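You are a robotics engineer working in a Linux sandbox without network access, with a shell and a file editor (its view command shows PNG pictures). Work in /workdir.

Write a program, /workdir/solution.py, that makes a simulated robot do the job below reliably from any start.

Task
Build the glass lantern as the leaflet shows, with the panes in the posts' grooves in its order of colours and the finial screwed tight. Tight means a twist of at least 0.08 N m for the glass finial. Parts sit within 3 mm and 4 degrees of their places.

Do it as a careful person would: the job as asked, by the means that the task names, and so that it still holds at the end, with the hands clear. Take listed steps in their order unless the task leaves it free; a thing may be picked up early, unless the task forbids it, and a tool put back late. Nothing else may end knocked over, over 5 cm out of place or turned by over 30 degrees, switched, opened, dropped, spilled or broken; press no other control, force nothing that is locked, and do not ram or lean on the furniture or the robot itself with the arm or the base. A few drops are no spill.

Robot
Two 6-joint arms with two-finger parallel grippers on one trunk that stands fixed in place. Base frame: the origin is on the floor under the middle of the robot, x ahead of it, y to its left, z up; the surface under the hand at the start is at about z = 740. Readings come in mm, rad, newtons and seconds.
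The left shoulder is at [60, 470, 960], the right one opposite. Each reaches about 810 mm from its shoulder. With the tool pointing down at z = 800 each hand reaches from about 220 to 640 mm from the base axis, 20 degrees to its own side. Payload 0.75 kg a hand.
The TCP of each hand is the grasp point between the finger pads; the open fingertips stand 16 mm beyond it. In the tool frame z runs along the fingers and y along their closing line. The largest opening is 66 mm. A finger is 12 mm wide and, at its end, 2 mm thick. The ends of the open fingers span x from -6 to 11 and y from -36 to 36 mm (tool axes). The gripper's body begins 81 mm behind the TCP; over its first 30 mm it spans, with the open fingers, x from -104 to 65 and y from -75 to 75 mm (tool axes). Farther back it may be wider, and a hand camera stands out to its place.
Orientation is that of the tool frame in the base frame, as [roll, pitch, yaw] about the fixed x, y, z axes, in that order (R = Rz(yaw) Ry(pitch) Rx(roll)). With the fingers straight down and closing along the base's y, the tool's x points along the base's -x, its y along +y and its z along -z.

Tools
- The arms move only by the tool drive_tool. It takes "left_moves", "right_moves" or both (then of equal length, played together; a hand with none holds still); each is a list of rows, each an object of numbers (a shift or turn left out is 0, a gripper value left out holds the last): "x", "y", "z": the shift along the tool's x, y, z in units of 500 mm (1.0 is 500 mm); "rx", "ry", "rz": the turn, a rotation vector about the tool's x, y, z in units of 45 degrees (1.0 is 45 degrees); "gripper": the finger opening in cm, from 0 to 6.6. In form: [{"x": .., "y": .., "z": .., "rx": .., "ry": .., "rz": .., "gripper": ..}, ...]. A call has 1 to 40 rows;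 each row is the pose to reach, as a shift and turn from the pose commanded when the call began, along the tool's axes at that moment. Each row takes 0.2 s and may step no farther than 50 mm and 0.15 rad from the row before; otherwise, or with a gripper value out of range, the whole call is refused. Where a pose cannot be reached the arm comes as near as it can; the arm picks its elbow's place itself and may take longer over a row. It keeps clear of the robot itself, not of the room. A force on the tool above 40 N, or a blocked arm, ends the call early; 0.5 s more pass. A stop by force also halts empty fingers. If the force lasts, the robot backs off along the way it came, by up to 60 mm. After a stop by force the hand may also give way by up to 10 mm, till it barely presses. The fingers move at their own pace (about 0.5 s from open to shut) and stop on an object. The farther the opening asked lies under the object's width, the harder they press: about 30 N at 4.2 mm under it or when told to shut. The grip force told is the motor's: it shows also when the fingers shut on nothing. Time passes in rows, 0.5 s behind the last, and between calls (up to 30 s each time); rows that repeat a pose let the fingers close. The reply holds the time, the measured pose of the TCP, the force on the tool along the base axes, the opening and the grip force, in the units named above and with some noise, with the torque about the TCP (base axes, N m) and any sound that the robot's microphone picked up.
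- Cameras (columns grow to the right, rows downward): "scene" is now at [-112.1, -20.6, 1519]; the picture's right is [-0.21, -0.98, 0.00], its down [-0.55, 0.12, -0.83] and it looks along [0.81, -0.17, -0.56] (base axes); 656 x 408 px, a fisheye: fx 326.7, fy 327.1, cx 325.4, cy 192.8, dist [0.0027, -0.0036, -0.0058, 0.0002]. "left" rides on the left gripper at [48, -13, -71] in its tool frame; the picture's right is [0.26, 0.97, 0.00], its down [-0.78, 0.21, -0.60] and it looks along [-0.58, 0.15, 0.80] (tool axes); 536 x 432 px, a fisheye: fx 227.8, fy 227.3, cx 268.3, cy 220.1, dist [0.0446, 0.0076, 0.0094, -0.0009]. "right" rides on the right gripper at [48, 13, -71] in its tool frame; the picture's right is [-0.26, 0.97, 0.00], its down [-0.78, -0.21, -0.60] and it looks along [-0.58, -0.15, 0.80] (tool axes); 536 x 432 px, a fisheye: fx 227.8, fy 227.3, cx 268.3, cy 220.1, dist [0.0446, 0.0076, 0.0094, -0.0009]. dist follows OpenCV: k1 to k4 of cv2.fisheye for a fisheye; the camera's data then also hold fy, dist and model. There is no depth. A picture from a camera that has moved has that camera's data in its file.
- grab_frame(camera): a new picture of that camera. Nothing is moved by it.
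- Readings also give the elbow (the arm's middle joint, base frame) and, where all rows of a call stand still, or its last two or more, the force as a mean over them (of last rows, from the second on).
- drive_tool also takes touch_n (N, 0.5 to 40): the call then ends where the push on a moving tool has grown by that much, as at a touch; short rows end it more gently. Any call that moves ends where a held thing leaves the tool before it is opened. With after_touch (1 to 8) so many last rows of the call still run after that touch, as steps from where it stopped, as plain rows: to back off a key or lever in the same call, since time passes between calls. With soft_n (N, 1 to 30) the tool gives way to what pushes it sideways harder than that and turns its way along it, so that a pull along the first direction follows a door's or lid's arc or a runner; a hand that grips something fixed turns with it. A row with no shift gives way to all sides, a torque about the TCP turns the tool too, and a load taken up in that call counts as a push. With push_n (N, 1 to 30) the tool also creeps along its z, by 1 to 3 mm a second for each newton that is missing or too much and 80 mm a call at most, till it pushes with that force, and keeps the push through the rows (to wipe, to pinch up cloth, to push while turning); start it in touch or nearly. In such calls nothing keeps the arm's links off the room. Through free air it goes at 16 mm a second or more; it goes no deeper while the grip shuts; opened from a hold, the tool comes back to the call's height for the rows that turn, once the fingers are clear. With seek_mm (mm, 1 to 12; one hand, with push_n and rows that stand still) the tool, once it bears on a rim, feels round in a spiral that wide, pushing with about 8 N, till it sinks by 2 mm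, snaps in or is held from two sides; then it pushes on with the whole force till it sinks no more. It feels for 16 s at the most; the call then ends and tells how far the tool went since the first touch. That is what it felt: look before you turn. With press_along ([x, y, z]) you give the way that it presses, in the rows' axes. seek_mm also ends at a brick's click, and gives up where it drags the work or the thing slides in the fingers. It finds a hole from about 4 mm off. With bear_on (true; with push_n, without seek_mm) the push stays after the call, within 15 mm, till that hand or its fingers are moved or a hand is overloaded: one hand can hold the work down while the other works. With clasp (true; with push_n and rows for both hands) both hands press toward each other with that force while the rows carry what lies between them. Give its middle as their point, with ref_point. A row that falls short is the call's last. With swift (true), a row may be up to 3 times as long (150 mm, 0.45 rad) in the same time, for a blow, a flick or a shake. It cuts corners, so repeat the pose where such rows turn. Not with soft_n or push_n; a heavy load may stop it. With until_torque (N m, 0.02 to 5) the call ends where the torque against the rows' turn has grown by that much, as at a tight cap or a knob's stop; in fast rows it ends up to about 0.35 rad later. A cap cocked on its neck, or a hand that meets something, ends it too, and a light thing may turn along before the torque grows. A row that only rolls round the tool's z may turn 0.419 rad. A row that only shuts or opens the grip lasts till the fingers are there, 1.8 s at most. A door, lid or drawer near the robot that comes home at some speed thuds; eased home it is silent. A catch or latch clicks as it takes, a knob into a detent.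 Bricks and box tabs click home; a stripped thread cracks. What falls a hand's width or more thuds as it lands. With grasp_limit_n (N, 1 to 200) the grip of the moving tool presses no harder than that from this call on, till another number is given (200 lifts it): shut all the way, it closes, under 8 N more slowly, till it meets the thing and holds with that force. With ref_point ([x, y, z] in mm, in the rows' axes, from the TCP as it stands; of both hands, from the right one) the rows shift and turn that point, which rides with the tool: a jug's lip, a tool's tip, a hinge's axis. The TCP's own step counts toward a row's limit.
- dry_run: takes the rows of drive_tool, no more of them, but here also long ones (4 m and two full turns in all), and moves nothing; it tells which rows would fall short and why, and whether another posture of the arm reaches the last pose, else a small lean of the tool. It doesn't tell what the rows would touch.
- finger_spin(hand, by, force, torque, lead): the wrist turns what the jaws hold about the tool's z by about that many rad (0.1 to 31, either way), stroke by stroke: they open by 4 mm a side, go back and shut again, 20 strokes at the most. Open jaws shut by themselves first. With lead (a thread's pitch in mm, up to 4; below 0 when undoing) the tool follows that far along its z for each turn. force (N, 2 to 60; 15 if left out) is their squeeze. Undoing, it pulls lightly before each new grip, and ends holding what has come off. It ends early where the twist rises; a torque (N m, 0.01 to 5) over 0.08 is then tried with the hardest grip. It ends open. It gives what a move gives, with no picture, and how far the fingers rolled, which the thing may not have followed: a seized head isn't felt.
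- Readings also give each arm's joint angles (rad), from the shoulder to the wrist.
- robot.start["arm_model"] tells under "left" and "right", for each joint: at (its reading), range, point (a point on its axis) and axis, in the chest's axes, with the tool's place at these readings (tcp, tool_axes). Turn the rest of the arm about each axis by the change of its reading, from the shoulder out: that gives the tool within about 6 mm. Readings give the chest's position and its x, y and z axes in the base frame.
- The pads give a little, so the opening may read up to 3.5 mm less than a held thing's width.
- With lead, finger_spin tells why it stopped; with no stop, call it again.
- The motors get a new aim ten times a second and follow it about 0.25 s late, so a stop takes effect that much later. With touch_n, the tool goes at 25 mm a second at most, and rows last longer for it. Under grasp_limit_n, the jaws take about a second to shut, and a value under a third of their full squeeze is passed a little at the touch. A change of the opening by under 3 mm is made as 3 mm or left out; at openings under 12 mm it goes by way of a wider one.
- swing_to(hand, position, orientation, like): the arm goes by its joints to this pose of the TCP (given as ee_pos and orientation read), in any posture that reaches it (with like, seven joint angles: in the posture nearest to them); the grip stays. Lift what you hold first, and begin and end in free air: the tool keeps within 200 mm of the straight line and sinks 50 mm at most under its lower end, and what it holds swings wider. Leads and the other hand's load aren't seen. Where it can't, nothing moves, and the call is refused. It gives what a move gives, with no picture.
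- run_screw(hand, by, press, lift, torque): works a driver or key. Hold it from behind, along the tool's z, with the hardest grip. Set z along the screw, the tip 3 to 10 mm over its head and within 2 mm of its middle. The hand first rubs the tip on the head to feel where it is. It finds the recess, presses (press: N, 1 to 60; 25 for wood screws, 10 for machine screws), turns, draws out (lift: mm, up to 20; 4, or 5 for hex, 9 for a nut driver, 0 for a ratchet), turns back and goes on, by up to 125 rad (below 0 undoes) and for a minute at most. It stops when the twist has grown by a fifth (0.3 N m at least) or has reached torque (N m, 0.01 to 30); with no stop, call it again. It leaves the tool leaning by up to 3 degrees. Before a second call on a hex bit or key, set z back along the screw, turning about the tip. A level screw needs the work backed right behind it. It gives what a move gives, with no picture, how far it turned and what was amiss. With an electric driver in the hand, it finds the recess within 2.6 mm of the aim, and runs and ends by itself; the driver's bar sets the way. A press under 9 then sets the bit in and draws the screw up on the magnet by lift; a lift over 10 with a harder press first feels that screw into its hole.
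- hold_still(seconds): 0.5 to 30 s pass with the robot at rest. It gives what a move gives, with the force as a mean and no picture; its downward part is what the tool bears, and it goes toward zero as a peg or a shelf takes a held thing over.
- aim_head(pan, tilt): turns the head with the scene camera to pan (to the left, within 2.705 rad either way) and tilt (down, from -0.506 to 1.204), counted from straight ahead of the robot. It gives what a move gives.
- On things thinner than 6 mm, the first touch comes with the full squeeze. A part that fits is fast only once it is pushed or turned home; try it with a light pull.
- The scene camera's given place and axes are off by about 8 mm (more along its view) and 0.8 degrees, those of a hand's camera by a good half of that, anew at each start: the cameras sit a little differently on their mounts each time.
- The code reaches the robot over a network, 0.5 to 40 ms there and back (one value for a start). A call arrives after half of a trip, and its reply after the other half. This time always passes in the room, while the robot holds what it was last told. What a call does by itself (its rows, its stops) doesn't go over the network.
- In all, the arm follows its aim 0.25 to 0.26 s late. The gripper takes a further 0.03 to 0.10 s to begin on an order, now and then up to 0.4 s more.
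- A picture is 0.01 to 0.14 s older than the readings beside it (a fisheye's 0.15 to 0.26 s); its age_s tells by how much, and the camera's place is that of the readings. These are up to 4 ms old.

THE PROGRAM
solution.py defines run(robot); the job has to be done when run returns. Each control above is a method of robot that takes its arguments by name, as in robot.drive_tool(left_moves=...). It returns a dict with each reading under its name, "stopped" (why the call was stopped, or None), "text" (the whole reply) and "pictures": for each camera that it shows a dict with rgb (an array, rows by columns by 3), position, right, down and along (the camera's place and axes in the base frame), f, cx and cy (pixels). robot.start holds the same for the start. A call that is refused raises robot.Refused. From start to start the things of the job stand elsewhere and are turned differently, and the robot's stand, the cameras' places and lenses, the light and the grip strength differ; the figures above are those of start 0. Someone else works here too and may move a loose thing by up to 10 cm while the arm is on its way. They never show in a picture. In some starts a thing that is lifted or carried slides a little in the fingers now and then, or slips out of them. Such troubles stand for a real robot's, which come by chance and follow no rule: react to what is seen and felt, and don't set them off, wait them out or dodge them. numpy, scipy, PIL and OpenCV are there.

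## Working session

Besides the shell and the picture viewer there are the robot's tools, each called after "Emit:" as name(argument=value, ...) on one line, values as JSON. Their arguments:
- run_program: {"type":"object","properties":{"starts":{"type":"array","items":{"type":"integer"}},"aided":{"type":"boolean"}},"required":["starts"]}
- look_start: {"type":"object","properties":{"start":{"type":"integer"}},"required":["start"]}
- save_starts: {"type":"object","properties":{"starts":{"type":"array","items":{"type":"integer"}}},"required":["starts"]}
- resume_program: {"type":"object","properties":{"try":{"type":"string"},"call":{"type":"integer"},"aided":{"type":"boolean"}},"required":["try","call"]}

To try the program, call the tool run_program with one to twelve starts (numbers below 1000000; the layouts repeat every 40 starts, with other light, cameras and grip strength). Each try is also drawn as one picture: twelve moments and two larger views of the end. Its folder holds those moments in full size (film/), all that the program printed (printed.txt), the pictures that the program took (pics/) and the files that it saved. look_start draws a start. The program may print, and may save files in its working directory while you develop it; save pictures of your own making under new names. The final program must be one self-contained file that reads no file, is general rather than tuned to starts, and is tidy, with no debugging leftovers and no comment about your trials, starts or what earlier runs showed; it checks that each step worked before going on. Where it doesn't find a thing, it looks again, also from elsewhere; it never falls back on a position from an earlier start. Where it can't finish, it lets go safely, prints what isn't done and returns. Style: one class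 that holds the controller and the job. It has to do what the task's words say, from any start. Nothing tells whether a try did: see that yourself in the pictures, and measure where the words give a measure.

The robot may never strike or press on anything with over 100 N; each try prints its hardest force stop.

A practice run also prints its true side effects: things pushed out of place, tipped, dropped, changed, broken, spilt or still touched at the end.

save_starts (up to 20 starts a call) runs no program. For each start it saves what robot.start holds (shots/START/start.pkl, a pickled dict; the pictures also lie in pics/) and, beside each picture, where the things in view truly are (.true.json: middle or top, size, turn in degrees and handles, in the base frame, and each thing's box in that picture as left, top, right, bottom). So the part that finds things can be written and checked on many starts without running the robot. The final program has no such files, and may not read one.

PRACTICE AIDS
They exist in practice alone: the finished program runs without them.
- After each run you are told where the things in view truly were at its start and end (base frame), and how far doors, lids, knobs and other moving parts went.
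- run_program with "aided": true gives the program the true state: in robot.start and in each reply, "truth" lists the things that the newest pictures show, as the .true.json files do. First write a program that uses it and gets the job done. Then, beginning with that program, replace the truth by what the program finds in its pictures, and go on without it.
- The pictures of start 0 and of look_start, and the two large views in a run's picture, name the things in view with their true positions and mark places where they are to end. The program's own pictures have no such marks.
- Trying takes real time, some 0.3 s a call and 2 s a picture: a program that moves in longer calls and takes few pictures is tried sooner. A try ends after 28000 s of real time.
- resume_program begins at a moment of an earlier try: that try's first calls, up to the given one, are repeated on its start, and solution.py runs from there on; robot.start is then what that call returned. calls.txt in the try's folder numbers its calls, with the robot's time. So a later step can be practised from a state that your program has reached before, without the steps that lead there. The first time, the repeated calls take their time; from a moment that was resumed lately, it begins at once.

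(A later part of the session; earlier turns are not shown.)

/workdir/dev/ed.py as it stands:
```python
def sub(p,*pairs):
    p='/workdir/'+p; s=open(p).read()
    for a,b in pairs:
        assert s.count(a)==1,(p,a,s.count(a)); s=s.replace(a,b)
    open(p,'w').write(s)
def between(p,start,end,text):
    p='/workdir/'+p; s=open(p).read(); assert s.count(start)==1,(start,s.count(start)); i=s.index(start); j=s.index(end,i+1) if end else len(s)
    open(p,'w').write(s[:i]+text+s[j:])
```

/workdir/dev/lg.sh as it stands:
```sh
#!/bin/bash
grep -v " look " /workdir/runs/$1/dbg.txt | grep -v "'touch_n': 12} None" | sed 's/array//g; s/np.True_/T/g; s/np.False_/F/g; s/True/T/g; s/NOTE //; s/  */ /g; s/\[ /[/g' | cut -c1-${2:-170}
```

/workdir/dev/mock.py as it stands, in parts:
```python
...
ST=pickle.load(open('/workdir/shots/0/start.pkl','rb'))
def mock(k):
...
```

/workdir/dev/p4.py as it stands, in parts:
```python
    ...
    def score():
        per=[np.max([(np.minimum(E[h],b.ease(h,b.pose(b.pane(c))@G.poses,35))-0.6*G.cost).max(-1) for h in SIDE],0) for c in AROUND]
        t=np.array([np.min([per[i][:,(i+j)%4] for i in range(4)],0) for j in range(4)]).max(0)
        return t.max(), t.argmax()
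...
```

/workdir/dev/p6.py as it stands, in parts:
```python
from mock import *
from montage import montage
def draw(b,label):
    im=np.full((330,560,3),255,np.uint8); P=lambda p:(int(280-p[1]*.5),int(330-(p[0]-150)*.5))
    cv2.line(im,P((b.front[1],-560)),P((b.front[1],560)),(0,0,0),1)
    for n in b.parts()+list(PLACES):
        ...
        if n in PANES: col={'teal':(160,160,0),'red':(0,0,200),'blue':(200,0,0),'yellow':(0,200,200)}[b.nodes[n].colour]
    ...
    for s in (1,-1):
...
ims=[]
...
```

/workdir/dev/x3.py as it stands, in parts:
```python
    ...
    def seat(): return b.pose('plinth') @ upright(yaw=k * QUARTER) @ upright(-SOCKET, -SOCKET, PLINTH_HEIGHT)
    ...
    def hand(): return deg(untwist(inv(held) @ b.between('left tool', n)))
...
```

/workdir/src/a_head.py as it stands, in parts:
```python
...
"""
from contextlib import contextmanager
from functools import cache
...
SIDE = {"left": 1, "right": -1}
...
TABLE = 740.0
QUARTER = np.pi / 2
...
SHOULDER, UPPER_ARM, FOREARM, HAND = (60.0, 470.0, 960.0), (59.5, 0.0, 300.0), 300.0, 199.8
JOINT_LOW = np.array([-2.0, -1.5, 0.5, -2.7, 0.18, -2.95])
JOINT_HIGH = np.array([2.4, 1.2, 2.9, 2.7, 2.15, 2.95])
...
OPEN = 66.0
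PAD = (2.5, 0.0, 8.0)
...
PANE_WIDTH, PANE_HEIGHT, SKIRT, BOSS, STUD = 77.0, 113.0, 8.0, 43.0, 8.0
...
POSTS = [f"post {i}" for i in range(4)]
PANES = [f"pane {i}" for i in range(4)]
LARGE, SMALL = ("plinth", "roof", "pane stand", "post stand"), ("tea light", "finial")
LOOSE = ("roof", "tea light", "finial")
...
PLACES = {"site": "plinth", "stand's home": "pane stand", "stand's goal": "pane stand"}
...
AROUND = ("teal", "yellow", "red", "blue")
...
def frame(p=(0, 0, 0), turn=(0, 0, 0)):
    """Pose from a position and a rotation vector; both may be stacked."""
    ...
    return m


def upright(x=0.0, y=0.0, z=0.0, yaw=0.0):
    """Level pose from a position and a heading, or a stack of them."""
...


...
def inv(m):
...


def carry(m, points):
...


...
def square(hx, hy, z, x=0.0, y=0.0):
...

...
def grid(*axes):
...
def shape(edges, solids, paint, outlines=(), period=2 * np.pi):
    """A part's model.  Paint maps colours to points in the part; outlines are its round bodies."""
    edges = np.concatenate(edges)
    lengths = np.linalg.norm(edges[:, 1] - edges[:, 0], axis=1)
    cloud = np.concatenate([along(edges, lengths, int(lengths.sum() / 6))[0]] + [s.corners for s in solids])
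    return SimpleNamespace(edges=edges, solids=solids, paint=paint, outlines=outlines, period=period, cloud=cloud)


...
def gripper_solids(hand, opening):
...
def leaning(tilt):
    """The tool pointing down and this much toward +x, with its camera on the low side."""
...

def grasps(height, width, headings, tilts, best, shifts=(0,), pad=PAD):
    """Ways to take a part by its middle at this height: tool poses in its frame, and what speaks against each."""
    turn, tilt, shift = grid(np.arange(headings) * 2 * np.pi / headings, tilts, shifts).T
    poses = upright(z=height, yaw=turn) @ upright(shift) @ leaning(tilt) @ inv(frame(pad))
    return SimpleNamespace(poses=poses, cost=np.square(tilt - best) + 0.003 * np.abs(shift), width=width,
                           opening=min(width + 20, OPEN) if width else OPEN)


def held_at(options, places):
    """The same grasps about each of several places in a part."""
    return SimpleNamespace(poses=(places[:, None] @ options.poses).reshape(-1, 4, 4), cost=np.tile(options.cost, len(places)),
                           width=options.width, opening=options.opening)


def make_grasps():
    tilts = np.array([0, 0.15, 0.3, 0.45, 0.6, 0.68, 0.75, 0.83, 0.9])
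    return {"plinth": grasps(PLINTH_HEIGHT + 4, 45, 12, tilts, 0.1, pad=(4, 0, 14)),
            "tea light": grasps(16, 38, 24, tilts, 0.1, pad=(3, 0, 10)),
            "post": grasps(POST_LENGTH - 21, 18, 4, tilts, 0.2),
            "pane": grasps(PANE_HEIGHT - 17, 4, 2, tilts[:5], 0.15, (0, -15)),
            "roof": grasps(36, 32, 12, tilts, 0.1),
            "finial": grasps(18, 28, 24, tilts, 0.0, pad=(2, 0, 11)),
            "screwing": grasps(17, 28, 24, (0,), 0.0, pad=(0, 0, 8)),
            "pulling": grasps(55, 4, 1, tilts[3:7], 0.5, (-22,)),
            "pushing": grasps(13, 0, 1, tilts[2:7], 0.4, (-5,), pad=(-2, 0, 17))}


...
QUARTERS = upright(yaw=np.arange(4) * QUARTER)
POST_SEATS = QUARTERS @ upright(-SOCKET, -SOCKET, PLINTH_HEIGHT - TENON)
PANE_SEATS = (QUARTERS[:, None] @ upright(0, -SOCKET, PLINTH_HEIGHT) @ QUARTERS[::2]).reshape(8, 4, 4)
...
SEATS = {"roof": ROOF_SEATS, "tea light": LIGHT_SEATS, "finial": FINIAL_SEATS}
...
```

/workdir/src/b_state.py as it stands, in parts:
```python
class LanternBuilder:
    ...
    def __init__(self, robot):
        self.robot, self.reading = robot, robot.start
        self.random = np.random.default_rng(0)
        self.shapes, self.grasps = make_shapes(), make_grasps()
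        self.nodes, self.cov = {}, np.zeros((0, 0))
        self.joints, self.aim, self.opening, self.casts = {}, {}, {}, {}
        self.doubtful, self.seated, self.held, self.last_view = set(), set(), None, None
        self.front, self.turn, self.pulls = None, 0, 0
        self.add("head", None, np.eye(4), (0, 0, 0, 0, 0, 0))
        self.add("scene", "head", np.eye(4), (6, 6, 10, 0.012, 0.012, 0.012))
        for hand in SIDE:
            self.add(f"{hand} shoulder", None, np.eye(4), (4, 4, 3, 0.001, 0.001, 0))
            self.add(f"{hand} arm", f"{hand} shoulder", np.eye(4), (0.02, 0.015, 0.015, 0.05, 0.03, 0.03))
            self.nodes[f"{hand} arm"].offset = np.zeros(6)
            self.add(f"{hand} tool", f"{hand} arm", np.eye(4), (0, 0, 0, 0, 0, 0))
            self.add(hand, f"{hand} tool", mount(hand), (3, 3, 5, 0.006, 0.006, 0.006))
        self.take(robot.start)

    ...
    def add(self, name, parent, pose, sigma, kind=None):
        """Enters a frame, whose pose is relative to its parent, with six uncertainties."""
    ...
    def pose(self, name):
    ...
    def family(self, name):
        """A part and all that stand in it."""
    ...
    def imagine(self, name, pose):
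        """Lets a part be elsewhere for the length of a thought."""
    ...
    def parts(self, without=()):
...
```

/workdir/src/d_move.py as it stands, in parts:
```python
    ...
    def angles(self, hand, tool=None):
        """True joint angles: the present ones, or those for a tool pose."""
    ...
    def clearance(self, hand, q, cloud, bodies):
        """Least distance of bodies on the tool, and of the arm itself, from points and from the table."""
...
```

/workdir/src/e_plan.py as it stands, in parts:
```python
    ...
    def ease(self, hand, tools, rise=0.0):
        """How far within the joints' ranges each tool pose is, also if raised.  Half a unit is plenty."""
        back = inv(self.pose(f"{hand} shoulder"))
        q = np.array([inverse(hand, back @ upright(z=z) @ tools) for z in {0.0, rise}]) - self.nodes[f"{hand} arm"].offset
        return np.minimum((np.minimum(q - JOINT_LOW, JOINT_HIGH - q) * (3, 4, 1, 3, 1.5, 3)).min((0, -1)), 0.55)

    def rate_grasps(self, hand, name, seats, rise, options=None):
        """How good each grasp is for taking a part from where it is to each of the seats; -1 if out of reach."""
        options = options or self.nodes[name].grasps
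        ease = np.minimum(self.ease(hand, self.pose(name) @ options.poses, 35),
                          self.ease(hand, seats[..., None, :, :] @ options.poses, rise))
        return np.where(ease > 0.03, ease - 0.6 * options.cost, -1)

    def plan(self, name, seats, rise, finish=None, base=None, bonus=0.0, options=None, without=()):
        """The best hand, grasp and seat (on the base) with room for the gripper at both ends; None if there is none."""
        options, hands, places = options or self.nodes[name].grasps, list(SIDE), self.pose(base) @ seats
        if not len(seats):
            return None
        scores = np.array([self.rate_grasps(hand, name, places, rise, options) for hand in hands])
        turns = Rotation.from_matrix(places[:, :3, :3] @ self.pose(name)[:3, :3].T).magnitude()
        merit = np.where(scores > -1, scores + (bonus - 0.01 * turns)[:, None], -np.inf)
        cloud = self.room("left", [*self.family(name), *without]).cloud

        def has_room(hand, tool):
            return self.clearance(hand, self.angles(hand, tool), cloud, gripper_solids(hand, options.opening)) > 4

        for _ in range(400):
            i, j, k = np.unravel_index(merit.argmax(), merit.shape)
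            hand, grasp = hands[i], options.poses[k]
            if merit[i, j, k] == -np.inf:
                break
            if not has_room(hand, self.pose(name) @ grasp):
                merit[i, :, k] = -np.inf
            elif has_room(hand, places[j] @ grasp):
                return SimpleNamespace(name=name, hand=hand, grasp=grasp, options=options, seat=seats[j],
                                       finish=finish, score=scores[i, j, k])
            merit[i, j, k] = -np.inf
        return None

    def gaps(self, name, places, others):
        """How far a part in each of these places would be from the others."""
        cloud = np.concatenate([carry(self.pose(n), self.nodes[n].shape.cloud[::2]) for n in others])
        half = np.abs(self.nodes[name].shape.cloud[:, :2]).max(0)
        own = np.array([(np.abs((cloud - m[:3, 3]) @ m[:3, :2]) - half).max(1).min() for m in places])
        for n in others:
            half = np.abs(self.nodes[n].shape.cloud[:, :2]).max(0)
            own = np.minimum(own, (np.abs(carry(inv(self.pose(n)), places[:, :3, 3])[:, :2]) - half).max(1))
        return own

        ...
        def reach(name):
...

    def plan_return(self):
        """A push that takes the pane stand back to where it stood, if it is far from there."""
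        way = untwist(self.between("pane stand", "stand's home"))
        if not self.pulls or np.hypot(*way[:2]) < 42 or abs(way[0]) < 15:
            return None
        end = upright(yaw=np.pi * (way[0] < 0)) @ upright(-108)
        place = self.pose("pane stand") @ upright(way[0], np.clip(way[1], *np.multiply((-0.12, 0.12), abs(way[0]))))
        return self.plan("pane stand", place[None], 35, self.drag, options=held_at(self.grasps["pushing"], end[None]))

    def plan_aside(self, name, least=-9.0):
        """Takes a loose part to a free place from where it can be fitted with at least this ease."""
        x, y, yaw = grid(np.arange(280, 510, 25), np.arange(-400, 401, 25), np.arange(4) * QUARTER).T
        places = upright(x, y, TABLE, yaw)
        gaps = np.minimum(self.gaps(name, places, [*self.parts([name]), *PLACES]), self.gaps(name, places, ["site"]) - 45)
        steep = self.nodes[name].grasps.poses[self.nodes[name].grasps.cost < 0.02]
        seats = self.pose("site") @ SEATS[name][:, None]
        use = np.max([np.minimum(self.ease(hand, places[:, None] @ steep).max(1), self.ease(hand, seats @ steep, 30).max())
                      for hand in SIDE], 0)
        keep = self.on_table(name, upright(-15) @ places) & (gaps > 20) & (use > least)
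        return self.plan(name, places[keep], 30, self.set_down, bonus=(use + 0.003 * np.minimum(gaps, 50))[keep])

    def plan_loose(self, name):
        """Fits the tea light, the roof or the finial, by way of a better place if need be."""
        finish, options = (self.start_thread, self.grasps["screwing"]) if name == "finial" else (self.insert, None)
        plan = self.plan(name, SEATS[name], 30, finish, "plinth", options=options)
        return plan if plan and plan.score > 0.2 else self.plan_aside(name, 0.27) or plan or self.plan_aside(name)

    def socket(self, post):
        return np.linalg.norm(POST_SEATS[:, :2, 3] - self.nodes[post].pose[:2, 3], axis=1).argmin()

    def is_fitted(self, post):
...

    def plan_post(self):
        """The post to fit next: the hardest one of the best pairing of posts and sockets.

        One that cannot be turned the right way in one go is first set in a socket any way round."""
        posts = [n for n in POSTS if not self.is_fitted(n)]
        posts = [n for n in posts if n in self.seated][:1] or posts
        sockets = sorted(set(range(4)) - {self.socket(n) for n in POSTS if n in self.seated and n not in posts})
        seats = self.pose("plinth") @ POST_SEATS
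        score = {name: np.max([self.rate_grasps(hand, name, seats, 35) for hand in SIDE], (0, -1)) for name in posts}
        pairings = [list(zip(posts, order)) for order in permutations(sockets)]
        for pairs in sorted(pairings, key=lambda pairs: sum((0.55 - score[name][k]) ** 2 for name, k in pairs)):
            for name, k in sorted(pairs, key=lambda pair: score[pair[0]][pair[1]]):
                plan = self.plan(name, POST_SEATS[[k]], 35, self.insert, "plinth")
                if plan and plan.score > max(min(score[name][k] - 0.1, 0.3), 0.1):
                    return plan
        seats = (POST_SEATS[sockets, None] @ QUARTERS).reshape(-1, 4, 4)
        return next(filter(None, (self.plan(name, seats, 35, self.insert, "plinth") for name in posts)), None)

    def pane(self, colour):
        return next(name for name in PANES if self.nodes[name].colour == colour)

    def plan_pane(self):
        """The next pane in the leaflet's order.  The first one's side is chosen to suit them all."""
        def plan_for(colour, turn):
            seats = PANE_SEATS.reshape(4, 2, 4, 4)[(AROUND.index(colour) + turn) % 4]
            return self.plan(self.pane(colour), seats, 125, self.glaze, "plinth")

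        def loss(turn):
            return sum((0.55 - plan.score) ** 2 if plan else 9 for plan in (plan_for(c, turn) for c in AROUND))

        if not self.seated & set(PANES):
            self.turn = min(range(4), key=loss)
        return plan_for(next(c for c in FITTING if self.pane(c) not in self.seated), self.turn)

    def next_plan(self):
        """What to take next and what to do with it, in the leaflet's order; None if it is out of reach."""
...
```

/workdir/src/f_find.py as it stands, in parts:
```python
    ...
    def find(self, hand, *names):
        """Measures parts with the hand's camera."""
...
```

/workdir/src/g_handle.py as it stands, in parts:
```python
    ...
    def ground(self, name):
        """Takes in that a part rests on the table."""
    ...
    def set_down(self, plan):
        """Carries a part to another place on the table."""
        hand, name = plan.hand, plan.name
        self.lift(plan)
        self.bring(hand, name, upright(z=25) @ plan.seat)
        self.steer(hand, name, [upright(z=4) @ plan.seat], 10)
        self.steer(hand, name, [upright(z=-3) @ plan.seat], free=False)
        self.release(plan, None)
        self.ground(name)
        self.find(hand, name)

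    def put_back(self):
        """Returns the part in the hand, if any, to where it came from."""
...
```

```bash
cd /workdir/dev; python - <<'EOF'
from mock import *
b=mock(0); print([ (j['range']) for j in ST['arm_model']['right']['joints']] if 'joints' in ST['arm_model']['right'] else ST['arm_model']['right'])
b.nodes['plinth'].pose=upright(330,-200,740)
for n,s in zip(POSTS,POST_SEATS): b.nodes[n].parent,b.nodes[n].pose='plinth',s
for n,s in zip(PANES[1:],PANE_SEATS[2::2]): b.nodes[n].parent,b.nodes[n].pose='plinth',s
cloud=np.concatenate([carry(b.pose(n),b.nodes[n].shape.cloud) for n in ['plinth',*POSTS,*PANES[1:]]])
for sh in (-20,-15,-8,0,8,15):
    o=[]
    for t in (0,.15,.3,.45,.6,.68,.75,.83,.9):
        g=grasps(PANE_HEIGHT-17,4,1,(t,),.15,(sh,)); tool=b.pose('plinth')@PANE_SEATS[0]@g.poses[0]
        o.append(b.clearance('right',b.angles('right',tool),cloud,gripper_solids('right',g.opening)))
    print(sh,np.round(o))
EOF
for s in 241 242 246 250 256 269; do ./lg.sh 027_start$s | grep "PLAN pane [0-9]" | cut -d' ' -f7,8,9 | tr '\n' ';'; echo; done
```

```text
{'at': [0.90268, 0.28065, 0.0, 1.4296, 0.0014, 1.45019, 0.89867], 'range': [[-3.05433, 3.05433], [-1.81514, 1.22173], [0.0, 0.0], [0.03491, 3.10669], [-3.05433, 3.05433], [-1.8326, 2.19911], [-3.05433, 3.05433]], 'point': [[60.0, -470.0, -48.0], [60.0, -470.0, 0.0], [60.0, -470.0, 0.0], [146.9, -359.9, 271.8], [269.6, -204.4, 244.0], [331.0, -126.7, 230.1], [329.6, -128.1, 125.3]], 'axis': [[0.0, 0.0, 1.0], [-0.785, 0.6195, 0.0], [0.0, 0.0, 0.0], [-0.785, 0.6195, 0.0], [0.6135, 0.7774, -0.139], [-0.7849, 0.6197, 0.0013], [-0.0128, -0.0141, -0.9998]], 'slides': [False, False, False, False, False, False, False], 'tcp': [328.5, -129.5, 30.3], 'tool_axes': [[-0.9999, -0.0029, 0.0121], [-0.0031, 0.9999, -0.014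], [-0.012, -0.0141, -0.9998]]}
-20 [ 6.  5.  3. -1. -4. -6. -6. -6. -6.]
-15 [10.  7.  6.  3. -1. -3. -5. -6. -7.]
-8 [17. 13.  9.  7.  3.  1. -1. -4. -5.]
0 [20. 21. 16. 11.  7.  6.  3. -1. -3.]
8 [12. 16. 16. 11. 10.  8.  6.  2. -1.]
15 [ 6.  9. 12. 11. 10.  9.  8.  7.  3.]
right 0.51 0.3;right 0.51 0.3;left 0.45 0.45;left 0.33 0.45;
right 0.5 0.45;right 0.55 0.15;right 0.54 0.3;right 0.34 0.6;
right 0.54 0.3;right 0.43 0.6;right 0.39 0.6;right 0.54 0.3;
right 0.55 0.15;right 0.55 0.15;right 0.55 0.15;right 0.54 0.3;
right 0.5 0.3;right 0.02 0.6;right 0.28 0.6;right 0.5 0.45;
right 0.54 0.3;right 0.55 0.15;right 0.54 0.3;right 0.35 0.6;right 0.5 0.45;
```

```bash
cd /workdir/dev; cp ../src/e_plan.py /tmp/e_plan_old.py; cat > /tmp/e5.py <<'EOF'
from ed import *
between('src/a_head.py','def grasps(height','def held_at','''def grasps(height, width, headings, tilts, best, shifts=0, pad=PAD):
    """Ways to take a part at this height, with a shift from its middle for each tilt: tool poses in its frame, and costs."""
    turn, tilt = grid(np.arange(headings) * 2 * np.pi / headings, tilts).T
    poses = upright(z=height, yaw=turn) @ upright(np.resize(shifts, len(tilt))) @ leaning(tilt) @ inv(frame(pad))
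    return SimpleNamespace(poses=poses, cost=0.6 * np.square(tilt - best), width=width,
                           opening=min(width + 20, OPEN) if width else OPEN)


def worth(ease, options):
    """How good grasps are that leave the joints this much ease; -1 if out of reach."""
    return np.where(ease > 0.03, ease - options.cost, -1)


def loss(score):
    return np.square(0.55 - score)


''')
sub('src/a_head.py',('grasps(PANE_HEIGHT - 17, 4, 2, tilts[:5], 0.15, (0, -15))','grasps(PANE_HEIGHT - 17, 4, 2, tilts[:8], 0.15, np.maximum(50 * tilts[:8] - 27, 0))'),
('0.5, (-22,))','0.5, -22)'),('0.4, (-5,), pad','0.4, -5, pad'),
('''    return SimpleNamespace(edges=edges, solids=solids, paint=paint, outlines=outlines, period=period, cloud=cloud)''',
'''    return SimpleNamespace(edges=edges, solids=solids, paint=paint, outlines=outlines, period=period, cloud=cloud,
                           half=np.abs(cloud[:, :2]).max(0))'''))
sub('src/e_plan.py',('''        ease = np.minimum(self.ease(hand, self.pose(name) @ options.poses, 35),
                          self.ease(hand, seats[..., None, :, :] @ options.poses, rise))
        return np.where(ease > 0.03, ease - 0.6 * options.cost, -1)
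''','''        return worth(np.minimum(self.ease(hand, self.pose(name) @ options.poses, 35),
                                self.ease(hand, seats[..., None, :, :] @ options.poses, rise)), options)
'''),
('finish=finish, score=scores[i, j, k])','finish=finish, score=scores[i, j, k], merit=merit[i, j, k])'),
('self.nodes[name].grasps.cost < 0.02','self.nodes[name].grasps.cost < 0.012'),
('''        def loss(turn):
            return sum((0.55 - plan.score) ** 2 if plan else 9 for plan in (plan_for(c, turn) for c in AROUND))
''','''        def total(turn):
            return sum(loss(plan.score) if plan else 9 for plan in (plan_for(c, turn) for c in AROUND))
'''),('key=loss)','key=total)'))
between('src/e_plan.py','    def gaps(self','    def plan_return','''    def gap(self, name, places, other, poses):
        """How far apart two parts would be on the table in these poses, taken as rectangles."""
        def beyond(m, own, far):
            return (np.abs(m[..., :2, 3]) - own.half - np.abs(m[..., :2, :2]) @ far.half).max(-1)

        m, shapes = inv(places) @ poses, (self.nodes[name].shape, self.nodes[other].shape)
        return np.maximum(beyond(m, *shapes), beyond(inv(m), *shapes[::-1]))

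    def gaps(self, name, places, others):
        return np.min([self.gap(name, places, n, self.pose(n)) for n in others], 0)

    def on_table(self, name, places):
        corners = carry(places, square(*self.nodes[name].shape.half, 0))
        return (corners[..., 0] > np.polyval(self.front, corners[..., 1])).all(1)

    def rate_sites(self):
        """Places for the plinth, the present one first, and what speaks against each for posts and finial."""
        x, y, yaw = grid(np.arange(290, 420, 12), np.arange(-120, 80, 12), np.arange(9) * QUARTER / 9).T
        sites = upright(x, y, TABLE, yaw)
        sites = np.r_[[self.pose("plinth")], sites[self.on_table("plinth", sites) & (self.gaps("plinth", sites, ["post stand"]) > 18)]]
        posts = [loss(self.rate_grasps("left", name, sites[:, None] @ POST_SEATS, 35).max(-1)) for name in POSTS]
        total = 0.5 * np.min([sum(posts[i][:, k] for i, k in enumerate(order)) for order in permutations(range(4))], 0)
        screwing = {hand: loss(self.ease(hand, sites @ upright(z=205) @ leaning(0), 30)) for hand in SIDE}
        total += 3 * np.minimum(*screwing.values()) + 0.4 * screwing["left" if self.pose("finial")[1, 3] > 0 else "right"]
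        total[1:] += 0.06 + 0.08 * sum(self.gaps("plinth", sites[1:], [n]) < 15 for n in LOOSE if self.nodes[n].parent is None)
        return sites, total

    def rate_stand_places(self):
        """Places for the pane stand, the present one first, and what speaks against each for the parts behind it.

        It is moved mainly along its length, so that a push on its end can take it back."""
        stand, home = self.pose("pane stand"), self.pose("stand's home")

        def hindrance(name):
            plan = self.plan(name, self.pose(name)[None], 35, without=PANES if name == "finial" else ())
            return 2 * min(plan.score + 0.1 if plan else -0.9, 0) ** 2

        behind = [n for n in SMALL if self.nodes[n].parent is None and self.pose(n)[0, 3] > home[0, 3]
                  and self.gaps("pane stand", stand, [n]) < 120 and hindrance(n) > 0.02]
        towards = np.sign((inv(home) @ (SHOULDER[0], -SHOULDER[1], TABLE, 1))[:2])
        places = home @ upright(*(grid((0, 60, 100, 140, 180), (-38, -20, 0, 20, 38)) * towards).T)
        places = np.r_[[stand], places[self.on_table("pane stand", places) & (self.gaps("pane stand", places, ["post stand"]) > 15)]]
        total = 0.0004 * np.linalg.norm((places - stand)[:, :2, 3], axis=1)
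        total[1:] += 0.08 * (1 + self.pulls)
        for i, place in enumerate(places):
            with self.imagine("pane stand", place):
                total[i] += sum(map(hindrance, behind))
        return places, total

    def choose_layout(self):
        """Where the pane stand and the plinth should be for the arms to reach all that they need."""
        (sites, by_site), (places, by_place), options = self.rate_sites(), self.rate_stand_places(), self.grasps["pane"]
        slots = np.array([self.nodes[self.pane(colour)].pose for colour in AROUND])
        fitting = self.ease("right", sites[:, None, None] @ PANE_SEATS[:, None] @ options.poses, 125).reshape(len(sites), 4, 2, -1)
        site_free = self.gaps("plinth", sites, ["pane stand"]) > 12
        totals = by_place[:, None] + by_site
        for total, place in zip(totals, places):
            taking = self.ease("right", place @ slots[:, None] @ options.poses, 35)
            panes = [loss(worth(np.minimum(ease, fitting), options).max((2, 3))) for ease in taking]
            total += np.min([sum(panes[i][:, (i + k) % 4] for i in range(4)) for k in range(4)], 0)
            back = place @ upright((inv(place) @ self.pose("stand's home"))[0, 3])
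            gaps = np.minimum(*(self.gap("plinth", sites, "pane stand", m) for m in (place, back)))
            place_free = self.gaps("pane stand", place, ["plinth"]) > 8
            total += 0.002 * np.maximum(50 - gaps, 0) + 99 * ~(site_free | place_free)
            total += 99 * (gaps < np.where(np.arange(len(sites)), 18, 8))
        i, k = np.unravel_index(totals.argmin(), totals.shape)
        return places[i], sites[k]

    def plan_lay_out(self):
        """The next move that sets the table up for building, if any."""
        stand = self.pose("pane stand")
        if not self.pulls:
            self.nodes["stand's home"].pose = stand
        goal, site = self.nodes["stand's goal"].pose, self.nodes["site"].pose = self.choose_layout()
        pull, move = not np.allclose(goal, stand), not np.allclose(site, self.pose("plinth"))
        plans = []
        for name in LOOSE:
            if self.nodes[name].parent is None and (
                    self.gaps("plinth", site, [name]) < (45 if name == "finial" else 15 if move else 0)
                    or pull and self.gaps("pane stand", goal, [name]) < 25):
                plans.append(self.plan_aside(name))
        if move and self.gaps("plinth", site, ["pane stand"]) > 12:
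            plans.append(self.plan("plinth", site @ QUARTERS, 30, self.set_down))
        if pull and self.gaps("pane stand", goal, ["plinth"]) > 8:
            slots = [self.nodes[n].pose for n in PANES]
            edges = np.array([m @ upright(yaw=np.pi * ((m[0, 3] > 0) == (m[0, 0] > 0))) for m in slots])
            plans.append(self.plan("pane stand", goal[None], 35, self.drag, options=held_at(self.grasps["pulling"], edges)))
        if not (move or pull) and (plan := self.plan_loose("finial")) and plan.finish == self.set_down and plan.score > 0.25:
            plans.append(plan)
        return next(filter(None, plans), None)

''')
between('src/e_plan.py','    def plan_post(self','    def pane(self','''    def plan_post(self):
        """The post to move next: the hardest one of the best pairing of posts and sockets.

        A post may go by way of another socket, or first be set in the wrong way round, to be taken anew."""
        taken = {self.socket(n): n for n in POSTS if n in self.seated}
        plans, losses = {}, {}
        for name, k in product(POSTS, range(4)):
            seats, bonus = POST_SEATS[k] @ QUARTERS, np.array([0, -0.5, -0.65, -0.5])
            if taken.get(k) == name:
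                bonus[np.einsum("kij,ij->k", seats, self.nodes[name].pose).argmax()] = -np.inf
            if taken.get(k) == name and self.is_fitted(name):
                losses[name, k] = 0
            elif plan := self.plan(name, seats, 35, self.insert, "plinth", bonus):
                plans[name, k], losses[name, k] = plan, loss(plan.merit) + 0.25 * self.is_fitted(name)
        sockets = min(permutations(range(4)), key=lambda order: sum(losses.get(pair, 9) for pair in zip(POSTS, order)))
        plans = [plans[name, k] for name, k in zip(POSTS, sockets) if (name, k) in plans and taken.get(k, name) == name]
        return min(plans, key=lambda plan: (plan.name not in self.seated, plan.merit), default=None)

''')
EOF
PYTHONPATH=. python /tmp/e5.py; cat > p3.py <<'EOF'
from mock import *
import os
NOISE=int(os.environ.get('NOISE',0))
def sim(k):
    b=mock(k); o=f'{k:2d} '; t0=time.time(); rs=np.random.default_rng(k+100*NOISE)
    if NOISE:
        b.front=(b.front[0],b.front[1]+rs.normal()*8)
        for h in SIDE: b.nodes[h+' shoulder'].pose=frame(rs.normal(size=3)*4); b.nodes[h+' arm'].offset=rs.normal(size=6)*(.015,.012,.012,.04,.025,.025)
        if NOISE>10:
            for n in ('plinth',*LOOSE):
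                if rs.random()<.4:
                    for _ in range(50):
                        a=rs.random()*6.3; m=upright(*(rs.uniform(40,100)*np.array([np.cos(a),np.sin(a)])))@b.pose(n)
                        if b.gaps(n,m,b.parts([n]))>15 and b.on_table(n,m[None])[0] and m[0,3]<680: b.nodes[n].pose=m; break
    home=b.pose('pane stand')
    for i in range(30):
        p=b.next_plan()
        if p is None: o+='NONE!!'; break
        f=p.finish.__name__; n=p.name
        tag={'set_down':n[:3]+'>','drag':'DRAG'}.get(f,n[0].upper()+' ' if n in LOOSE else 'p' if n in POSTS else '')
        o+=f'{tag}{p.hand[0]}{tilt(p)*10:.0f}:{p.score*100:.0f}'
        if f=='drag': o+='(%.0f,%.0f)'%tuple((p.seat-b.pose(n))[:2,3]); b.pulls+=bool(p.options.width)
        if n=='plinth': o+='(%.0f,%.0f)'%tuple(p.seat[:2,3])
        o+=' '
        if f in('set_down','drag'):
            b.nodes[n].pose=p.seat@upright(*rs.normal(size=2)*1.5,0,rs.normal()*.01)
            g=b.gaps(n,b.pose(n),[m for m in b.parts(b.family(n))])
            if g<6: o+=f'GAP{g:.0f}!! '
        else: b.nodes[n].parent,b.nodes[n].pose='plinth',p.seat; b.seated.add(n)
        if n=='finial' and f!='set_down': break
    else: o+='LOOP!!'
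    d=np.linalg.norm((b.pose('pane stand')-home)[:2,3])
    return o+(f' home{d:.0f}' if d else '')+('!!' if d>46 else '')+f' n{i+1} {time.time()-t0:.0f}s'
if __name__=='__main__':
    from multiprocessing import Pool
    with Pool(2) as P:
        for o in P.imap(sim,map(int,sys.argv[1:]) if sys.argv[1:] else range(40)): print(o)
EOF
time python p3.py > ../tmp/p3.txt;  sed -E 's/ p?[lr][0-9]:[45][0-9]//g' ../tmp/p3.txt
```

```text
 0 fin>l0:55 pli>l5:48(302,12) T R F  n13 5s
 1 pli>l2:55(314,48) fin>l5:39 T l5:34 R F  n13 5s
 2 tea>r2:55 pli>l3:53(338,-48) DRAGr5:55(-66,-172) T fin>r7:3 DRAGr5:55(49,174) R F  home17 n16 4s
 3 pli>l2:55(290,-12) fin>r5:37 T R F  n13 5s
 4 fin>r0:55 pli>l6:39(314,-24) T R F  n13 4s
 5 pli>l3:53(314,-36) T fin>r6:29 R F  n13 4s
 6 roo>l2:55 fin>l2:51 pli>l5:48(302,24) T R F  n14 6s
 7 fin>r0:55 pli>l3:53(302,-72) T pl7:37 R F  n13 4s
 8 pli>l2:55(326,-24) T fin>r6:31 R F  n13 3s
 9 pli>l3:53(350,-48) DRAGr5:55(2,-140) T pl7:38 DRAGr5:55(-4,141) R F  home1 n14 4s
10 tea>r2:55 fin>r0:55 pli>r5:48(314,-60) T R F  n14 6s
11 tea>r2:55 fin>r0:55 pli>l3:53(350,-48) DRAGr5:55(-14,-70) T pl6:34 r2:11 r5:4 DRAGr3:42(-14,56) R l7:25 F  home29 n16 4s
12 pli>l3:53(302,12) fin>r5:41 T R F r0:28  n13 5s
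13 pli>l2:55(302,-24) T R F  n12 4s
14 fin>r0:55 pli>l3:53(350,-48) tea>r7:11 T pl8:37 r6:39 R F  n14 3s
15 pli>l2:55(302,-12) fin>l5:43 T R F l0:32  n13 4s
16 pli>l2:55(362,36) DRAGr5:55(-38,-3) T r7:23 r8:10 r8:25 fin>l8:-32 R F l0:39  home35 n14 5s
17 fin>r0:55 pli>l2:55(290,-36) T R F  n13 5s
18 fin>r0:55 pli>l5:39(398,-84) DRAGr5:55(-57,-175) T pl8:-4 pl6:23 r5:32 DRAGr5:55(37,176) R l8:6 F  home20 n15 1s
19 fin>r0:55 pli>l3:53(350,-36) T pl9:24 pl7:26 R F  n13 2s
20 tea>l2:55 pli>r2:55(314,-36) T r7:32 fin>r6:31 R F  n14 4s
21 tea>l2:55 pli>l2:55(314,-36) T r6:39 R F  n13 4s
22 pli>l2:55(290,-12) fin>r3:50 T R F  n13 5s
23 pli>r2:55(338,-36) tea>r8:15 T pl6:28 R F  n13 3s
24 tea>r2:55 fin>r2:54 pli>l3:52(302,-36) T R F  n14 6s
25 tea>r2:55 pli>r3:53(350,-48) T pl6:30 pl5:34 fin>r9:-38 R F  n14 3s
26 tea>r2:55 pli>r2:55(362,-60) DRAGr5:55(-19,-60) T pl8:30 pl6:31 fin>r7:13 DRAGr5:55(5,60) R F  home14 n16 2s
27 fin>r0:55 pli>l2:55(302,-24) T R F  n13 4s
28 pli>l6:40(362,36) T r8:8 r8:27 r8:27 R F  n12 1s
29 tea>r2:55 pli>l3:53(350,-48) DRAGr5:55(-22,-140) T pl7:39 fin>r8:-30 DRAGr5:55(18,140) R F  home8 n16 3s
30 pli>l2:55(350,12) pli>l2:55(350,12) fin>r0:55 fin>r0:55 fin>r0:55 fin>r0:55 fin>r0:55 fin>r0:55 fin>r0:55 fin>r0:55 fin>r0:55 fin>r0:55 fin>r0:55 fin>r0:55 fin>r0:55 fin>r0:55 fin>r0:55 fin>r0:55 fin>r0:55 fin>r0:55 fin>r0:55 fin>r0:55 fin>r0:55 fin>r0:55 fin>r0:55 fin>r0:55 fin>r0:55 fin>r0:55 fin>r0:55 fin>r0:55 LOOP!! n30 22s
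31 DRAGr5:55(38,-5) pli>l2:55(302,-48) T R F r0:33  home38 n13 4s
32 fin>r0:55 pli>l3:53(362,-48) T pl8:23 r6:36 R F  n13 2s
33 pli>l3:53(362,-48) DRAGr5:55(0,-100) fin>r5:38 T pl8:10 pl8:37 DRAGr5:55(2,100) R F  home2 n15 2s
34 fin>r0:55 pli>l2:55(314,-12) T l6:37 R F  n13 5s
35 fin>r3:50 pli>l2:55(302,-24) DRAGr5:55(-36,-101) T DRAGr5:55(10,98) R F  home28 n15 9s
36 fin>r0:55 pli>l2:55(302,-12) T R F  n13 5s
37 tea>l2:55 pli>r7:28(326,-12) T R F r0:28  n13 5s
38 pli>l2:55(350,24) T r8:20 r6:33 R F l0:38  n12 3s
39 pli>r2:55(362,-48) DRAGr5:55(0,-60) T pl6:26 pl9:5 r6:36 fin>r8:-24 DRAGr5:55(2,59) R F  home1 n16 5s
real	1m30.908s
user	2m45.649s
sys	0m8.168s
```

```bash
cd /workdir/dev; cat > /tmp/e6.py <<'EOF'
from ed import *
sub('src/a_head.py',('-1.5, 0.5, -2.7','-1.5, 0.38, -2.7'))
sub('src/e_plan.py',('(3, 4, 1, 3, 1.5, 3)','(3, 4, 0.82, 3, 1.5, 3)'),
('''        places = home @ upright(*(grid((0, 60, 100, 140, 180), (-38, -20, 0, 20, 38)) * towards).T)
''','''        along, across, turn = grid((0, 60, 100, 140, 180), (-38, -20, 0, 20, 38), (-0.28, 0, 0.28)).T
        places = home @ upright(yaw=turn) @ upright(along * towards[0], across * towards[1])
'''),
('''        total = 0.0004 * np.linalg.norm((places - stand)[:, :2, 3], axis=1)
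''','''        total = np.linalg.norm((places - stand)[:, :2, ::3] * (0.3, 0.0004), axis=1).sum(1)
'''))
between('src/e_plan.py','    def plan_aside(self','    def socket(self','''    def plan_aside(self, name, least=-9.0):
        """Takes a loose part to a free place from where it can be fitted with at least this score."""
        x, y, yaw = grid(np.arange(280, 510, 25), np.arange(-400, 401, 25), np.arange(4) * QUARTER).T
        places = upright(x, y, TABLE, yaw)
        gaps = np.minimum(self.gaps(name, places, [*self.parts([name]), *PLACES]), self.gaps(name, places, ["site"]) - 45)
        free = self.on_table(name, upright(-15) @ places) & (gaps > 20)
        places, gaps, options = places[free], gaps[free], self.grasps["screwing" if name == "finial" else name]
        seats = self.pose("site") @ SEATS[name][:, None] @ options.poses
        use = np.max([worth(np.minimum(self.ease(hand, places[:, None] @ options.poses, 35), self.ease(hand, seats, 30).max(0)), options)
                      for hand in SIDE], (0, 2))
        return self.plan(name, places[use > least], 30, self.set_down, bonus=(use + 0.003 * np.minimum(gaps, 50))[use > least])

    def plan_loose(self, name):
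        """Fits the tea light, the roof or the finial, by way of a better place if need be."""
        finish, options = (self.start_thread, self.grasps["screwing"]) if name == "finial" else (self.insert, None)
        plan = self.plan(name, SEATS[name], 30, finish, "plinth", options=options)
        if plan is None:
            return self.plan_aside(name, 0.0)
        return plan.score < 0.2 and self.plan_aside(name, plan.score + 0.12) or plan

''')
sub('src/e_plan.py',('along, across, turn = grid','length, across, turn = grid'),('upright(along * towards','upright(length * towards'))
EOF
PYTHONPATH=. python /tmp/e6.py; time python p3.py > ../tmp/p3.txt;  sed -E 's/ p?[lr][0-9]:[45][0-9]//g' ../tmp/p3.txt | grep -E '!!|:-|:[12]?[0-9][ (]|DRAG'
```

```text
 2 tea>r2:55 pli>l3:53(350,-48) DRAGr5:55(-66,-172) T fin>r7:3 DRAGr5:55(49,174) R F  home17 n16 7s
 5 pli>l3:53(314,-36) T fin>r6:29 R F  n13 6s
 8 pli>l2:55(326,-24) fin>r5:28 T R F  n13 6s
 9 pli>l3:53(350,-48) DRAGr5:55(2,-140) T pl7:39 DRAGr5:55(-4,141) R F  home1 n14 11s
11 tea>r2:55 fin>r0:55 pli>l3:53(350,-48) DRAGr5:55(-29,-103) T pl6:36 DRAGr5:55(3,98) R l7:25 F  home24 n16 8s
14 fin>r0:55 pli>l3:53(350,-48) tea>r3:13 T pl7:38 r6:39 R F  n14 9s
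16 pli>l2:55(362,24) DRAGr5:55(-38,-3) T r7:25 r8:23 r8:32 fin>l8:-32 R F l0:34  home35 n14 13s
18 fin>r0:55 pli>l5:48(398,-72) DRAGr5:55(-57,-175) T pl7:5 pl6:36 r5:35 DRAGr5:55(37,176) roo>l8:7 R l6:38 F  home20 n16 3s
19 fin>r0:55 pli>l3:53(350,-36) T pl9:24 pl6:29 R F  n13 5s
23 pli>r2:55(338,-36) tea>r8:15 T pl6:31 R F  n13 5s
25 tea>r2:55 pli>r3:53(350,-36) T pl3:39 fin>r9:-38 R F  n14 6s
26 tea>r2:55 pli>r2:55(362,-60) DRAGr5:55(-19,-60) T pl8:30 pl6:33 fin>r7:16 DRAGr5:55(5,60) R F  home14 n16 5s
28 pli>l5:36(362,-48) T r8:28 R NONE!! n12 4s
29 tea>r2:55 pli>l3:53(350,-48) DRAGr5:55(-22,-140) T pl7:39 fin>r8:-30 DRAGr5:55(18,140) R F  home8 n16 7s
30 DRAGr5:55(58,-90) pli>l3:53(350,-48) T r5:39 DRAGr5:55(-32,98) R F  home30 n14 4s
31 DRAGr5:55(38,-5) pli>l2:55(302,-48) T R F r0:37  home38 n13 10s
32 fin>r0:55 pli>l3:53(362,-48) T pl8:25 r6:37 R F  n13 4s
33 pli>l3:53(362,-48) DRAGr5:55(0,-100) fin>r5:39 T pl7:15 pl8:37 DRAGr5:55(2,100) R F  home2 n15 5s
35 fin>r3:50 pli>l2:55(302,-24) DRAGr5:55(-36,-101) T DRAGr5:55(10,98) R F  home28 n15 12s
37 tea>l2:55 pli>r7:29(326,-12) T R F r0:32  n13 9s
38 pli>l2:55(350,24) T r8:22 r6:35 R F  n12 4s
39 pli>r2:55(362,-48) DRAGr5:55(0,-60) T pl6:29 pl9:8 r6:38 fin>r8:-24 DRAGr5:55(2,59) R F  home1 n16 6s
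real	2m42.192s
user	4m30.577s
sys	0m11.632s
```

```bash
cd /workdir/dev; cat > /tmp/e7.py <<'EOF'
from ed import *
between('src/e_plan.py','        places, gaps, options = places[free]','    def plan_loose','''        places, gaps, taking = places[free], gaps[free], self.nodes[name].grasps
        fitting, use = self.grasps["screwing"] if name == "finial" else taking, -1
        for hand in SIDE:
            there = self.ease(hand, self.pose("site") @ SEATS[name][:, None] @ fitting.poses, 30).max(0)
            direct = worth(np.minimum(self.ease(hand, places[:, None] @ fitting.poses, 35), there), fitting)
            relayed = worth(np.minimum(self.ease(hand, places[:, None] @ taking.poses, 35), there.max()), taking)
            use = np.maximum(use, np.maximum(direct.max(1), relayed.max(1) - 0.4))
        return self.plan(name, places[use > least], 30, self.set_down, bonus=(use + 0.003 * np.minimum(gaps, 50))[use > least])

''')
sub('src/e_plan.py',('''        if plan is None:
            return self.plan_aside(name, 0.0)
        return plan.score < 0.2 and self.plan_aside(name, plan.score + 0.12) or plan
''','''        score = plan.score if plan else -1
        return (self.plan_aside(name, score + 0.12) if score < 0.2 else None) or plan
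'''))
EOF
PYTHONPATH=. python /tmp/e7.py; for n in 1 11; do NOISE=$n python p3.py > ../tmp/p3_$n.txt;  sed -E 's/ p?[lr][0-9]:[45][0-9]//g' ../tmp/p3_$n.txt | grep -E '!!|:-|:[0-9][ (]|n1[7-9]|n2'; echo; done
```

```text
14 fin>r0:55 pli>l3:53(350,-48) tea>r3:2 T R F  n14 7s
16 pli>l3:53(350,36) DRAGr5:55(-38,-3) T r5:29 r8:16 r7:34 fin>l8:-24 R F  home39 n14 16s
18 fin>r0:55 pli>l5:48(386,-72) DRAGr5:55(-57,-175) T pl6:5 pl6:38 r5:32 DRAGr5:55(39,177) roo>l8:13 R l6:39 F  home16 n16 3s
23 pli>r2:55(326,-36) tea>r8:9 T pl6:25 R F  n13 6s
25 tea>r2:55 pli>l5:48(326,-48) T pl3:31 pl6:37 fin>l8:3 R F r0:24  n14 10s
26 tea>r2:55 pli>r2:55(362,-60) DRAGr5:55(-19,-60) T pl9:25 pl6:32 fin>r7:1 DRAGr5:55(6,61) R F  home12 n16 6s
29 tea>r2:55 pli>l3:53(350,-48) DRAGr5:55(-22,-140) T pl8:37 fin>r7:-7 DRAGr5:55(17,139) R F  home4 n16 7s
39 pli>r2:55(362,-60) pli>r2:55(362,-60) pli>r2:55(362,-60) pli>r2:55(362,-60) pli>r2:55(362,-60) pli>r2:55(362,-60) pli>r2:55(362,-60) pli>r2:55(362,-60) pli>r2:55(362,-60) pli>r2:55(362,-60) pli>r2:55(362,-60) pli>r2:55(362,-60) pli>r2:55(362,-60) pli>r2:55(362,-60) pli>r2:55(362,-60) pli>r2:55(362,-60) pli>r2:55(362,-60) pli>r2:55(362,-60) pli>r2:55(362,-60) pli>r2:55(362,-60) pli>r2:55(362,-60) pli>r2:55(362,-60) pli>r2:55(362,-60) pli>r2:55(362,-60) pli>r2:55(362,-60) pli>r2:55(362,-60) DRAGr5:55(-20,0) T pl6:25 pl8:31 LOOP!! home20 n30 42s

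 2 tea>r2:55 pli>l3:53(350,-60) DRAGr5:55(-66,-172) T fin>r8:-3 DRAGr5:55(47,175) R F  home17 n16 9s
16 pli>l3:53(350,-48) DRAGr5:55(-33,-63) T r7:22 pl6:16 pl6:27 fin>r8:-14 DRAGr5:55(1,58) R F  home33 n15 12s
18 fin>r0:55 pli>l5:48(386,-72) DRAGr5:55(-57,-175) T pl7:6 r5:31 DRAGr5:55(40,176) roo>l8:6 R l6:38 F  home16 n16 4s
23 pli>r2:55(338,-36) NONE!! n2 4s
25 pli>r3:53(362,-48) T pl5:32 pl6:34 fin>r8:-15 R F  n13 3s
26 tea>r2:55 pli>r2:55(350,-48) DRAGr5:55(-37,-61) T pl6:35 pl7:38 fin>r8:-38 DRAGr5:55(5,58) R F  home30 n16 8s
29 tea>r2:55 pli>l3:53(362,-48) DRAGr5:55(-22,-140) T pl8:37 fin>l8:1 fin>r5:33 DRAGr5:55(18,140) R F  home6 n17 7s
39 pli>r2:55(362,-48) DRAGr5:55(0,-60) T pl6:27 pl9:7 fin>r8:-25 DRAGr5:55(2,60) R F  home3 n16 6s
```

```bash
cd /workdir/dev; cat > /tmp/e8.py <<'EOF'
from ed import *
sub('src/a_head.py',('np.where(ease > 0.03, ease - options.cost, -1)','np.where(ease > 0.03, np.minimum(ease, 3 * ease - 0.3) - options.cost, -1)'),
('from contextlib import','from collections import Counter\nfrom contextlib import'))
sub('src/b_state.py',('self.front, self.turn, self.pulls = None, 0, 0','self.front, self.turn, self.moves = None, 0, Counter()'))
sub('src/e_plan.py',('''        total[1:] += 0.06 + 0.08 * sum(''','''        total[1:] += 0.06 * 3 ** self.moves["plinth"]
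        total[1:] += 0.08 * sum('''),
('0.08 * (1 + self.pulls)','0.08 * 3 ** self.moves["pane stand"]'),
('''        if not self.pulls:
''','''        if not self.moves["pane stand"]:
'''),('if not self.pulls or','if not 0 < self.moves["pane stand"] < 6 or'))
sub('src/g_handle.py',('''        if not self.pulls:
            self.nodes["stand's home"].pose = self.pose(name)
        self.pulls += bool(plan.options.width)
''','''        if not self.moves[name]:
            self.nodes["stand's home"].pose = self.pose(name)
        self.moves[name] += 1
'''),('''        self.ground(name)
        self.find(hand, name)

    def put_back''','''        self.moves[name] += 1
        self.ground(name)
        self.find(hand, name)

    def put_back'''))
sub('dev/p3.py',("; b.pulls+=bool(p.options.width)",""),("            b.nodes[n].pose=p.seat@","            b.moves[n]+=1; b.nodes[n].pose=p.seat@"),
("        if p is None: o+='NONE!!'; break","        if p is None: o+='NONE!!'+str({n:b.pose(n)[:2,3].round() for n in LOOSE+('pane stand','post stand')}); break"))
EOF
PYTHONPATH=. python /tmp/e8.py; for n in 1 11; do NOISE=$n python p3.py 39 23 18 14 > ../tmp/p3_$n.txt;  sed -E 's/ p?[lr][0-9]:[45][0-9]//g' ../tmp/p3_$n.txt ; echo; done; python p6.py 23 14 26 25
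```

```text
39 pli>r2:55(362,-60) DRAGr5:55(-20,0) T pl6:25 pl8:30 pl9:4 r5:33 fin>r8:-19 R F  home21 n15 7s
23 pli>r2:55(326,-36) tea>r8:9 T pl6:25 R F  n13 7s
18 fin>r0:55 pli>l5:48(386,-72) DRAGr5:55(-57,-175) T pl7:4 pl6:38 r5:32 DRAGr5:55(39,177) roo>l8:13 R l6:39 F  home16 n16 3s
14 fin>r0:55 pli>l3:53(350,-48) tea>r7:2 T R F  n14 8s

39 pli>r2:55(362,-48) DRAGr5:55(0,-60) T pl6:27 pl9:7 fin>r8:-25 DRAGr5:55(2,60) R F  home3 n16 8s
23 pli>r2:55(338,-36) NONE!!{'roof': array([403., 131.]), 'tea light': array([655.,   5.]), 'finial': array([ 433., -276.]), 'pane stand': array([ 567., -286.]), 'post stand': array([566., 156.])} n2 6s
18 fin>r0:55 pli>l5:48(386,-72) DRAGr5:55(-57,-175) T pl7:6 r5:31 DRAGr5:55(40,176) roo>l8:6 R l6:38 F  home16 n16 2s
14 fin>r3:50 pli>l3:53(362,-48) tea>r3:13 T pl8:36 R F  n14 5s
```

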